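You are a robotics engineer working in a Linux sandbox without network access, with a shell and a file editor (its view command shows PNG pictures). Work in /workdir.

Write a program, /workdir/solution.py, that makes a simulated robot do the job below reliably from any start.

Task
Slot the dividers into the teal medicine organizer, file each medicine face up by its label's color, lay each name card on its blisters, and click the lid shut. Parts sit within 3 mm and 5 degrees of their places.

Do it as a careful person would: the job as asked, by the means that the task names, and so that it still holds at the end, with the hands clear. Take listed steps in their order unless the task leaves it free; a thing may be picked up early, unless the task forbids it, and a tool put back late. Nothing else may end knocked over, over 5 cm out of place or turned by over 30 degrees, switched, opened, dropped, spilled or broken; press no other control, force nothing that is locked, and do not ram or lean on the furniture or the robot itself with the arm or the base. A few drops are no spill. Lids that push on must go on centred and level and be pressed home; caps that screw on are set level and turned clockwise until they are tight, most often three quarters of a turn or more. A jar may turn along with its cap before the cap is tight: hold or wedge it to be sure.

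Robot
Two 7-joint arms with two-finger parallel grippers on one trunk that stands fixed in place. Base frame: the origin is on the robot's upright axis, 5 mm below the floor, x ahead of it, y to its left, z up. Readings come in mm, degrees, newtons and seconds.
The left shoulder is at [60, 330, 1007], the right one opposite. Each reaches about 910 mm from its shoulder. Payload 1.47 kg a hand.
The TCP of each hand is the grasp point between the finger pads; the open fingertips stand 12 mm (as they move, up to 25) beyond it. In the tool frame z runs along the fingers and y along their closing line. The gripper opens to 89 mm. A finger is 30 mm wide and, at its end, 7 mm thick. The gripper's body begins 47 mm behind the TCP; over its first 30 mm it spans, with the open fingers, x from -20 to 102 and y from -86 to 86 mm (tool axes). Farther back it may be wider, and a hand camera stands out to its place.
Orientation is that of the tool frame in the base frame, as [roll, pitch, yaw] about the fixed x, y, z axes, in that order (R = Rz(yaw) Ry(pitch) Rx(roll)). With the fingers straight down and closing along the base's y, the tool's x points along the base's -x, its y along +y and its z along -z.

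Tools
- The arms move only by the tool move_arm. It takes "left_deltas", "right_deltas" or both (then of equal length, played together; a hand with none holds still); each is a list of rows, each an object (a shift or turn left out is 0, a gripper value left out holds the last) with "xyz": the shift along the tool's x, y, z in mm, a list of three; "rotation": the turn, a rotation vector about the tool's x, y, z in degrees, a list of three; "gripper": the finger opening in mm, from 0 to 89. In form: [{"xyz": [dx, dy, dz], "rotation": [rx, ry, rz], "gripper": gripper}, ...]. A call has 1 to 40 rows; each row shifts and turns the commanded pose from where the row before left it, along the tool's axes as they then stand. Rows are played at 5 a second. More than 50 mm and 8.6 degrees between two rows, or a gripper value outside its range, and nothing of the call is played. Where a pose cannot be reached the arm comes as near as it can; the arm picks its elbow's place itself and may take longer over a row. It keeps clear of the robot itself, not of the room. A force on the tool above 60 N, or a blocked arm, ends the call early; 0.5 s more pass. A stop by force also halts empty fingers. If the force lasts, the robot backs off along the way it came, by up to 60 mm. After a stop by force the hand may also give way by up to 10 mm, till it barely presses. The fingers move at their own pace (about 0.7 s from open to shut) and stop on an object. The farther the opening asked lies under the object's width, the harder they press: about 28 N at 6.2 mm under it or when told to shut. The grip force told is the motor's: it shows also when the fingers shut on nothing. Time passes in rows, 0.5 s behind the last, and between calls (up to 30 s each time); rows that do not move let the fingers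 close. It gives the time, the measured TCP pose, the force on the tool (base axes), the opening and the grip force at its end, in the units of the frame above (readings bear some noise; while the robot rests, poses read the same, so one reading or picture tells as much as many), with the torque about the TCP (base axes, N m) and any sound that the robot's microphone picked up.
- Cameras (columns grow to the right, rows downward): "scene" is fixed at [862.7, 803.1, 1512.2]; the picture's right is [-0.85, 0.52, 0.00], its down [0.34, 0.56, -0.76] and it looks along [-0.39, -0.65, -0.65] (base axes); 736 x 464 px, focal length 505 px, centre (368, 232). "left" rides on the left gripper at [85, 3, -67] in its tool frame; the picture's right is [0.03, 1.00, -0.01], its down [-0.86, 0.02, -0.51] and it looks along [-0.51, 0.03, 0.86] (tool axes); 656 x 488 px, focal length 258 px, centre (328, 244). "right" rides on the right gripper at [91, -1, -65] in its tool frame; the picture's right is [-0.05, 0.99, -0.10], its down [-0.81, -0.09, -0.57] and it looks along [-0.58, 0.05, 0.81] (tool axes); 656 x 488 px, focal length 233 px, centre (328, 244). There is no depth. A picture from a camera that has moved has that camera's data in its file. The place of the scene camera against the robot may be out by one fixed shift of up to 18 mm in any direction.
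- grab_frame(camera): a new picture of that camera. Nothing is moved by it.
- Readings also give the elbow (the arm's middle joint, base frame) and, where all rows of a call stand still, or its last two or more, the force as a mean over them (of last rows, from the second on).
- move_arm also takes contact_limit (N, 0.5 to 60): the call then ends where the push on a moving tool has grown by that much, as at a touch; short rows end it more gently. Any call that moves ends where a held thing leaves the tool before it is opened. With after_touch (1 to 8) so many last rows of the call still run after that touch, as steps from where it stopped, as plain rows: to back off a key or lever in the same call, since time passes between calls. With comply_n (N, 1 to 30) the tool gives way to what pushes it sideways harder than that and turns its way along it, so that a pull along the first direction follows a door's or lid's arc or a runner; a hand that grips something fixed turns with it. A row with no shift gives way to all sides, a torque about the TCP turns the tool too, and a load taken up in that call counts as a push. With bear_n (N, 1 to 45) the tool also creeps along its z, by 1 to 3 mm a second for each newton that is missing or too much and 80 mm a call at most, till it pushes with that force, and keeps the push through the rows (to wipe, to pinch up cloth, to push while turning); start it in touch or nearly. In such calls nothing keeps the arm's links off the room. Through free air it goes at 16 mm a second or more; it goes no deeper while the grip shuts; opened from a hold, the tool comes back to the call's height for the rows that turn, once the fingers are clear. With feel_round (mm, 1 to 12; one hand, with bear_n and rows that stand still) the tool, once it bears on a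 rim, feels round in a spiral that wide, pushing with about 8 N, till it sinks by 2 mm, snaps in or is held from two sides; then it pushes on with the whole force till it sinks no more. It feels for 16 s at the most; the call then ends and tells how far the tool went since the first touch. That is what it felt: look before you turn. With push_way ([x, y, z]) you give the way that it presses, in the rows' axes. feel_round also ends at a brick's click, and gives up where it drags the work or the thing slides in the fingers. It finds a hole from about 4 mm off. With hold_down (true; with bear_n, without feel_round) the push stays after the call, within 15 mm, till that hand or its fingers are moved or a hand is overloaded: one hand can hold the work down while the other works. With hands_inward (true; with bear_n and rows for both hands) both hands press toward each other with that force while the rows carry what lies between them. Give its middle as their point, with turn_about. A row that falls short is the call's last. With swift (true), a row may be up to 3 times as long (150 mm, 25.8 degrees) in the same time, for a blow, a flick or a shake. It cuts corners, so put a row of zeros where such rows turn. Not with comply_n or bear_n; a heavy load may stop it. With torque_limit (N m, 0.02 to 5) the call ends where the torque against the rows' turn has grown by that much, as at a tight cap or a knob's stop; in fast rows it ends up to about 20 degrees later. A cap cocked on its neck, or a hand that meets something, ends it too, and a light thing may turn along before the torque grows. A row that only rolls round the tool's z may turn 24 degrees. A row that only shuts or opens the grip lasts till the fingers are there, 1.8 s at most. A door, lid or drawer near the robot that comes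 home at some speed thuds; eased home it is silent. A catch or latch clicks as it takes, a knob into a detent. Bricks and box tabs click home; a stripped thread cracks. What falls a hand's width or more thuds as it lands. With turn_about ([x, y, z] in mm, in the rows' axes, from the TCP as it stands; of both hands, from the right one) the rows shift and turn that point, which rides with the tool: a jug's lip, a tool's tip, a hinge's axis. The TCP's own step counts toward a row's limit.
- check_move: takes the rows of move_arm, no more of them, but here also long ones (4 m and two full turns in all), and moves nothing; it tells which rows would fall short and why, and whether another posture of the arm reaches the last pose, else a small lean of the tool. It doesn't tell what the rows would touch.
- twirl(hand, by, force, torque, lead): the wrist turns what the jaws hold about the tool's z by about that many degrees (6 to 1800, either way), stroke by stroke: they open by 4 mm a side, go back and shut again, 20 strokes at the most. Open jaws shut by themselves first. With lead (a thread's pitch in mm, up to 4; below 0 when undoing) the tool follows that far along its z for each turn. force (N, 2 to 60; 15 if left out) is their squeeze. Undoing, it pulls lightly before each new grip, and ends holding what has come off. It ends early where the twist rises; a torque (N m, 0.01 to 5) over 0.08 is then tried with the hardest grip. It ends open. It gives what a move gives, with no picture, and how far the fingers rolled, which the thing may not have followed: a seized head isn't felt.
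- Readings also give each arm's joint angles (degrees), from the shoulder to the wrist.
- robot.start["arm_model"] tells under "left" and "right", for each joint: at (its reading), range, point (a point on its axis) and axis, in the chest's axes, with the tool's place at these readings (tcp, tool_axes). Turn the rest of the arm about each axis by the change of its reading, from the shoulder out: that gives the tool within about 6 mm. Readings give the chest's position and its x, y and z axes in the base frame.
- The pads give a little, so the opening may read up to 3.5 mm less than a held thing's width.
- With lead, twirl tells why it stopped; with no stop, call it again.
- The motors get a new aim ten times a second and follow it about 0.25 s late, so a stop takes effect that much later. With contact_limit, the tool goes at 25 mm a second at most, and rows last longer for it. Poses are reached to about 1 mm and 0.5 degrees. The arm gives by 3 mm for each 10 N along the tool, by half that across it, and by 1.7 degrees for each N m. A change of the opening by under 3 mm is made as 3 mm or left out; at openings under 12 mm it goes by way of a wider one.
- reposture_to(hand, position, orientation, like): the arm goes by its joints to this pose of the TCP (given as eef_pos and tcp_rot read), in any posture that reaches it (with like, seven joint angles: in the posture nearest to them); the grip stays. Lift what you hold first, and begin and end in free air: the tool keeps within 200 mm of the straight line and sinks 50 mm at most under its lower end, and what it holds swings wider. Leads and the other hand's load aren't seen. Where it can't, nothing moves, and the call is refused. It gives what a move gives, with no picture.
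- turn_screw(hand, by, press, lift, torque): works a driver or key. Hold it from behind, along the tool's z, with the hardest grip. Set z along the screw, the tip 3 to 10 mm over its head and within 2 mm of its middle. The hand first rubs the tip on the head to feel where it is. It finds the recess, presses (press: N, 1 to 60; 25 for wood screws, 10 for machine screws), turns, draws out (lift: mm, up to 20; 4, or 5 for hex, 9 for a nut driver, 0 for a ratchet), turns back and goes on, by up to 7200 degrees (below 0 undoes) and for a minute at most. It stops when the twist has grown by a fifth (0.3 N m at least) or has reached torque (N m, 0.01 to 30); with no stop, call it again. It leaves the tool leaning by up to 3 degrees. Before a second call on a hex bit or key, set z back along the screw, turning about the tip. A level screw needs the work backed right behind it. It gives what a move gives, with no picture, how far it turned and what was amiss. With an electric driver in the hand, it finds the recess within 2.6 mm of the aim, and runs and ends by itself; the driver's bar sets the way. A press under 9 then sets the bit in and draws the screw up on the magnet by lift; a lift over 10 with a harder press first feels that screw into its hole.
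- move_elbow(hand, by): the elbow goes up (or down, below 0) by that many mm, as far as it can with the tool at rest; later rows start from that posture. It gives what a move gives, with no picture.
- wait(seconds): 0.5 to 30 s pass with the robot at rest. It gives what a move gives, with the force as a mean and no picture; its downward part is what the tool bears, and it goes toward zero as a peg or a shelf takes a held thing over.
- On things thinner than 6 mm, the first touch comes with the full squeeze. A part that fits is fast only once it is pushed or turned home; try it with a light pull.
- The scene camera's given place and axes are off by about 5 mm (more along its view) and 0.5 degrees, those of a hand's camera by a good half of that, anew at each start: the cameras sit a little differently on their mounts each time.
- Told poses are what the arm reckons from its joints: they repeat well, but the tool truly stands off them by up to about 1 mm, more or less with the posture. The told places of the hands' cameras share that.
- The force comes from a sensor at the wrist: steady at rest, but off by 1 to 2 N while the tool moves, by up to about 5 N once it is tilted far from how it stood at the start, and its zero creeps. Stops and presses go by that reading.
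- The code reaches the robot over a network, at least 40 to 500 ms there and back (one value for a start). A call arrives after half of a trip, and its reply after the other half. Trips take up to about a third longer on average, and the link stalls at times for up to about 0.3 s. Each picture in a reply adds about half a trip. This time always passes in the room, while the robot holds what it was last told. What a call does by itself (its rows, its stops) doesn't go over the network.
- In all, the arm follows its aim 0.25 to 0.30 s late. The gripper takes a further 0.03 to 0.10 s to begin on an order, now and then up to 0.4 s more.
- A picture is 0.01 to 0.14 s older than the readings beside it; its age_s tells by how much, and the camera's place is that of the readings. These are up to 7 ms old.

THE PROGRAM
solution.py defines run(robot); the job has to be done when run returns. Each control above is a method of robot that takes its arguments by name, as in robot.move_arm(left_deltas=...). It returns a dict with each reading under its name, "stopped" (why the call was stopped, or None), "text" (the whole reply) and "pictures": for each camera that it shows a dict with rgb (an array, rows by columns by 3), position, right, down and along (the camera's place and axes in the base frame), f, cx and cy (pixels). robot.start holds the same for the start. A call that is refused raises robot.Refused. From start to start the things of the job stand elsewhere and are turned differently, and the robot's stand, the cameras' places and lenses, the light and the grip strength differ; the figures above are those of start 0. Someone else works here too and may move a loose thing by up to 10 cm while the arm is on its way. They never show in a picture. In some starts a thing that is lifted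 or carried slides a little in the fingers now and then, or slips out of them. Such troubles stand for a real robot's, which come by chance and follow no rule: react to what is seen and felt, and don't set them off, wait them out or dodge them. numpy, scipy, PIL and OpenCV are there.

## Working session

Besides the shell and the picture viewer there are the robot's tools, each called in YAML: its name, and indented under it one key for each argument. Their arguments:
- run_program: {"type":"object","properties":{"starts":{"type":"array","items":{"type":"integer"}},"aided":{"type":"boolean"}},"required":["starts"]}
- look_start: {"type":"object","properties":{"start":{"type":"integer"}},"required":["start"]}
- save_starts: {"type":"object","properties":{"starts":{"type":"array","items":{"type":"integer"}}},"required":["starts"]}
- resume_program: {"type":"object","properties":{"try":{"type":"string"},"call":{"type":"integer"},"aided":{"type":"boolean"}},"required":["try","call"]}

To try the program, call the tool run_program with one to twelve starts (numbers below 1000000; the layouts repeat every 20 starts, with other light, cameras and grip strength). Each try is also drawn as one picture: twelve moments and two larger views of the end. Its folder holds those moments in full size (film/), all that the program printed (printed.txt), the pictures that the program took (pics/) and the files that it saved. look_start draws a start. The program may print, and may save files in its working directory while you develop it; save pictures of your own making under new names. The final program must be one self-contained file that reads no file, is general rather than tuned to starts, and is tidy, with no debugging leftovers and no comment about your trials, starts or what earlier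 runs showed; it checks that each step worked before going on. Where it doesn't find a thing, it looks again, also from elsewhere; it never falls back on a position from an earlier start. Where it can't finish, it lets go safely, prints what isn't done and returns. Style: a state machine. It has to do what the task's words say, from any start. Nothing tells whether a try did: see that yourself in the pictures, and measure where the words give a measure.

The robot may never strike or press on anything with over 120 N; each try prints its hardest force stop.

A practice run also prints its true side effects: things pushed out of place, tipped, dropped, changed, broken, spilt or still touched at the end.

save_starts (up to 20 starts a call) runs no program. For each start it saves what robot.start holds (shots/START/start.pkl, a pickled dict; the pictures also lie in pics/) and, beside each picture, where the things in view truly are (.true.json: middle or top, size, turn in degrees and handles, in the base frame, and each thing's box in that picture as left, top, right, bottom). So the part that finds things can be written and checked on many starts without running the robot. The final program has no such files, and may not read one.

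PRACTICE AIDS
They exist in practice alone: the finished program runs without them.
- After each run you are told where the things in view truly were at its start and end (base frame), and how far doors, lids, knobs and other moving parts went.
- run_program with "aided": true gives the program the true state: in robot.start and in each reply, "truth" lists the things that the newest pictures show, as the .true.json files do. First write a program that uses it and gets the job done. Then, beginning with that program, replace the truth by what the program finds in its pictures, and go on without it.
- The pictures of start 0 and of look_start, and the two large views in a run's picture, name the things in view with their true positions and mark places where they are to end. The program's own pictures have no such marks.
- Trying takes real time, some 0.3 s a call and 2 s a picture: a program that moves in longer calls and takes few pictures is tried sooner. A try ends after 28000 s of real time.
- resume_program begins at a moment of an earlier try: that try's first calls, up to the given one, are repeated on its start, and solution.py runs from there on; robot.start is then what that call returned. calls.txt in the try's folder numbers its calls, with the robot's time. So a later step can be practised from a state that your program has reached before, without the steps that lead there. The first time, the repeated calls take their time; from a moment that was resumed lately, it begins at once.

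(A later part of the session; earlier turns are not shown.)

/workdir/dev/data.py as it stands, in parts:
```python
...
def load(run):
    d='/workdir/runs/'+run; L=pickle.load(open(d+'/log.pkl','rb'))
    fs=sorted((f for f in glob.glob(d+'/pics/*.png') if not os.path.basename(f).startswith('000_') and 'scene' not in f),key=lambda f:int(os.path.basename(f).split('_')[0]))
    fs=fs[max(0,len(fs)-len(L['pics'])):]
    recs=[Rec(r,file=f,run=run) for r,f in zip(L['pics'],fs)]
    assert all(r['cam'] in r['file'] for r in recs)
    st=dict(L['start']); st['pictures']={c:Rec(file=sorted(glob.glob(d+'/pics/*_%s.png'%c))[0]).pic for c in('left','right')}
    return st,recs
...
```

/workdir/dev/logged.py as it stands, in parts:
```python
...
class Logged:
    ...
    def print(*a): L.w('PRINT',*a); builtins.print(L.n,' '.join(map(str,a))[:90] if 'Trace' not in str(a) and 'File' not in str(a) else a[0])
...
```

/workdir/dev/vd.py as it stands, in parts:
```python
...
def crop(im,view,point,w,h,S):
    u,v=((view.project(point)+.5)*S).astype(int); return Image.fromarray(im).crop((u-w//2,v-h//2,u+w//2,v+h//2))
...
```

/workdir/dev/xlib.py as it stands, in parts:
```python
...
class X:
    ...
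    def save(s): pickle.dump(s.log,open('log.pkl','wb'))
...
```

View /workdir/runs/039_start804/film.png

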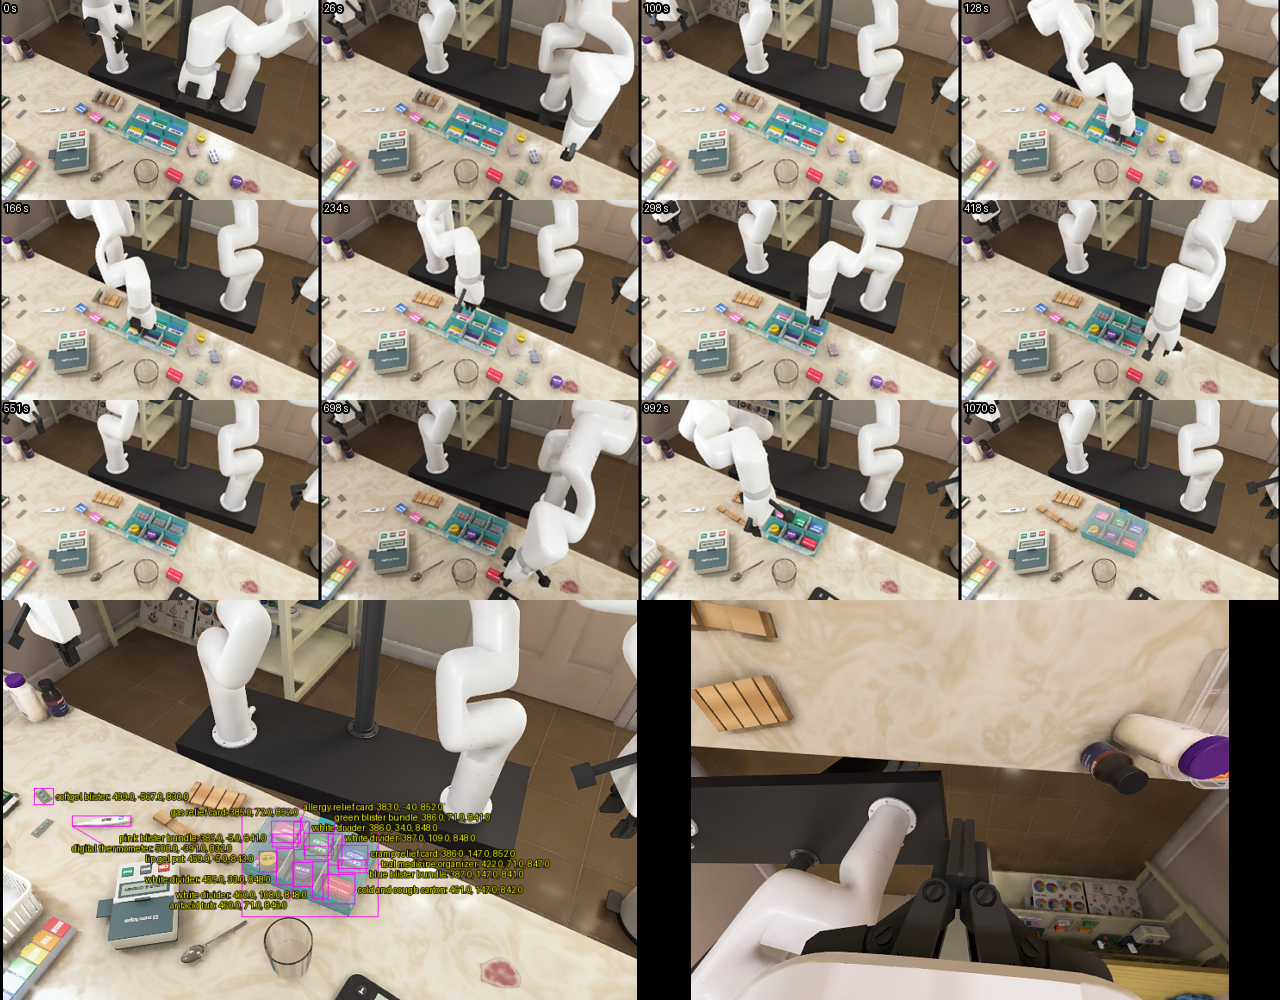

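```bash
cd /workdir; python3 - <<'EOF'
import glob,json,numpy as np
from PIL import Image,ImageDraw
ends={int(l.split(':')[0]):[float(x) for x in l.split(':')[1].split(';')[0].split()] for l in open('tmp/end039.txt')}
Z={800:846,801:850,802:842,803:837,804:847,805:842,806:843,807:840,808:845,809:844,810:848,811:837}
import cv2
M=Image.new('RGB',(4*340,3*240))
for i,s in enumerate(range(800,812)):
    f=sorted(glob.glob('runs/039_start%d/pics/*.png'%s)+glob.glob('runs/039_start%d/pics/*.jpg'%s))[-1]
    c=json.load(open(f.rsplit('.',1)[0]+'.json'))
    if i==0: print(f,list(c))
    x,y,yaw=ends[s]; a=np.radians(yaw+90); u=np.array([np.cos(a),np.sin(a),0]); v=np.array([-np.sin(a),np.cos(a),0])
    V,U=np.meshgrid(np.linspace(130,-130,340),np.linspace(92,-92,240))
    P=np.array([x,y,Z[s]+7])+U[...,None]*u+V[...,None]*v-np.array(c['position'])
    d=P@np.array(c['along']); mx=c['cx']+c['f']*(P@np.array(c['right']))/d; my=c['cy']+c['f']*(P@np.array(c['down']))/d
    im=Image.fromarray(cv2.remap(np.array(Image.open(f).convert('RGB')),np.float32(mx),np.float32(my),cv2.INTER_LINEAR)); ImageDraw.Draw(im).text((3,2),str(s),fill=(255,0,0))
    M.paste(im,(i%4*340,i//4*240))
M.save('tmp/ends039.png')
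for f in sorted(glob.glob('runs/039_start804/pics/*left.json')):
    c=json.load(open(f)); p=np.array(c['position'])
    if p[2]<1030 and p[0]>480: print(f.split('/')[-1][:3],np.round(p),end='; ')
EOF
```

```text
runs/039_start800/pics/353_left.png ['position', 'right', 'down', 'along', 'f', 'cx', 'cy', 'age_s']
224 [ 565.  238. 1012.]; 226 [618. 280. 988.]; 244 [532. 344. 994.]; 246 [580. 341. 968.]; 248 [630. 337. 993.]; 281 [714. 247. 961.]; 283 [709. 194. 937.]; 318 [604. 317. 963.]; 320 [709. 193. 938.]; 324 [577. 350. 941.]; 329 [576. 357. 950.]; 364 [521. 343. 982.]; 366 [571. 343. 956.]; 
```

View /workdir/tmp/ends039.png

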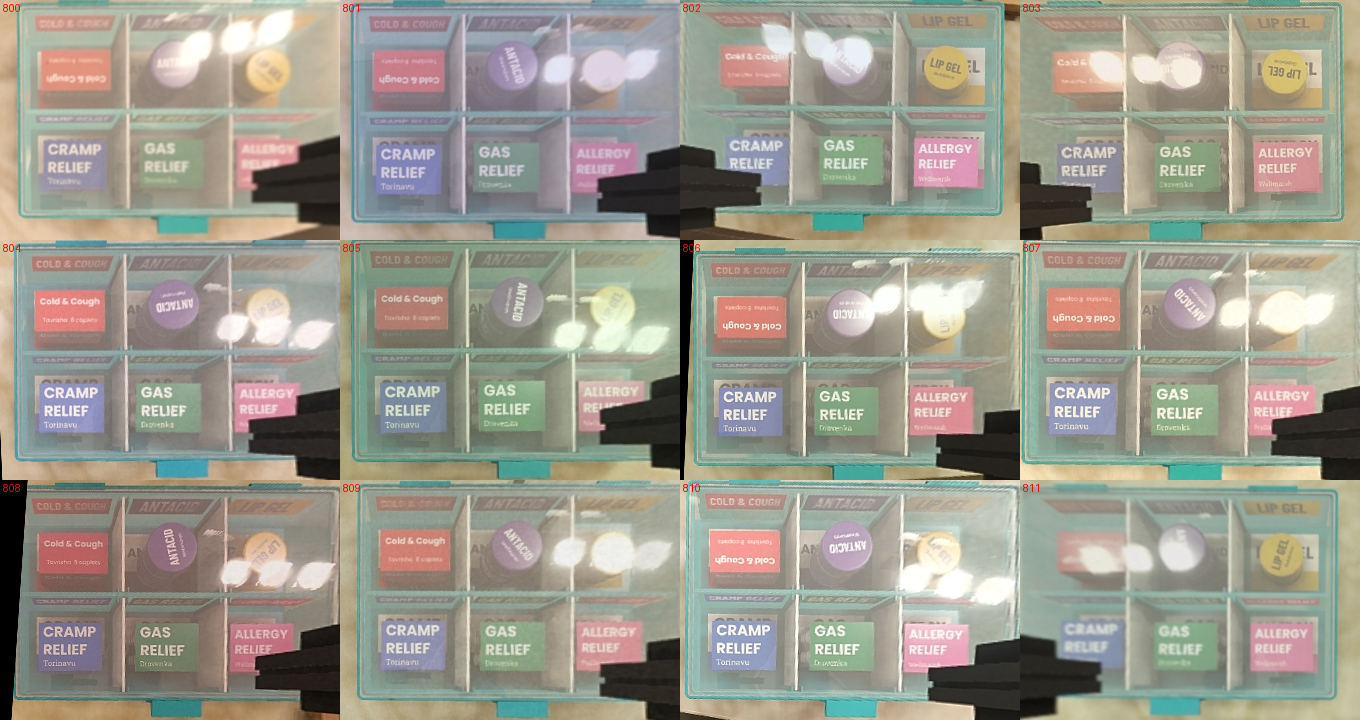

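```bash
cd /workdir; python3 - <<'EOF'
import numpy as np,glob,json,cv2
from PIL import Image,ImageDraw
from scipy.optimize import least_squares
names=['d']*4+['carton','tub','pot','blue','bcard','green','gcard','pink','pcard']
seat={'carton':(36.7,75.4),'tub':(36.7,0),'pot':(36.7,-75.4),'blue':(-36.7,75.4),'bcard':(-36.7,75.4),'green':(-36.7,0),'gcard':(-36.7,0),'pink':(-36.7,-75.4),'pcard':(-36.7,-75.4)}
pots={}
for ln in open('tmp/end039.txt'):
    s,r=ln.split(':'); P=[[float(x) for x in p.split()] for p in r.split(';')]; pots[int(s)]=P[7]
    def loc(p,q):
        a=np.radians(q[2]+90); d=np.array(p[:2])-q[:2]; return np.array([d@(np.cos(a),np.sin(a))-.5,d@(-np.sin(a),np.cos(a))])
    res=lambda q:np.concatenate([q-P[0]]+[loc(p,q)-np.sign(loc(p,q))*(36.7,37.7) for p in P[1:5]])
    q=least_squares(res,P[0]).x
    o=sorted(((np.hypot(*(loc(p,q)-seat[n])),n) for n,p in zip(names[4:],P[5:]) if p),reverse=True)
    print(s,'%.1f %s'%o[0],end='; ')
M=Image.new('RGB',(1000,380)); M.paste(Image.open('runs/039_start804/pics/283_left.png').resize((510,380)),(0,0))
Z={800:841,801:845,802:837,803:832,804:843,805:837,806:838,807:836,808:840,809:839,810:843,811:832}
for i,s in enumerate(range(800,812)):
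    p=np.array([*pots[s],Z[s]+12]); best=None
    for f in sorted(glob.glob('runs/039_start%d/pics/*t.json'%s))[-14:-3]:
        c=json.load(open(f)); v=p-c['position']; d=v@c['along']; x,y=c['cx']+c['f']*(v@c['right'])/d,c['cy']+c['f']*(v@c['down'])/d
        if d>0 and 60<x<600 and 40<y<260 and (best is None or np.linalg.norm(v)<best[0]): best=np.linalg.norm(v),f,x,y,30*c['f']/d
    _,f,x,y,r=best; im=Image.open(f[:-4]+'png').convert('RGB').crop((x-r,y-r,x+r,y+r)).resize((120,120)); ImageDraw.Draw(im).text((2,2),str(s),fill=(255,0,0)); M.paste(im,(516+i%4*121,i//4*126))
M.save('tmp/m.png')
EOF
echo; grep -n -i "open(\|pickle\|truth\|import os\|start [0-9]\|run 0\|debug\|todo" solution.py; cmp solution.py runs/039_start811/solution.py && echo "solution.py is the tested file"
```

```text
800 1.7 carton; 801 1.4 bcard; 802 1.5 pot; 803 1.3 pot; 804 2.1 pcard; 805 1.1 blue; 806 1.6 green; 807 1.3 gcard; 808 2.0 carton; 809 2.3 green; 810 1.5 carton; 811 1.5 blue; 
solution.py is the tested file
```

View /workdir/tmp/m.png

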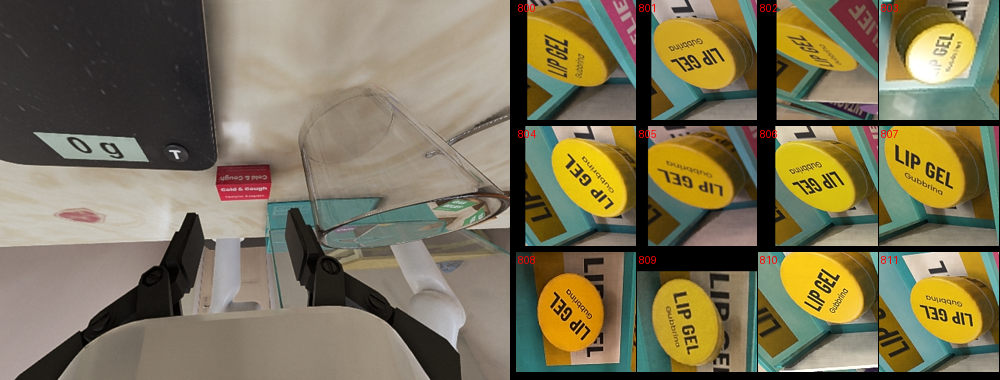

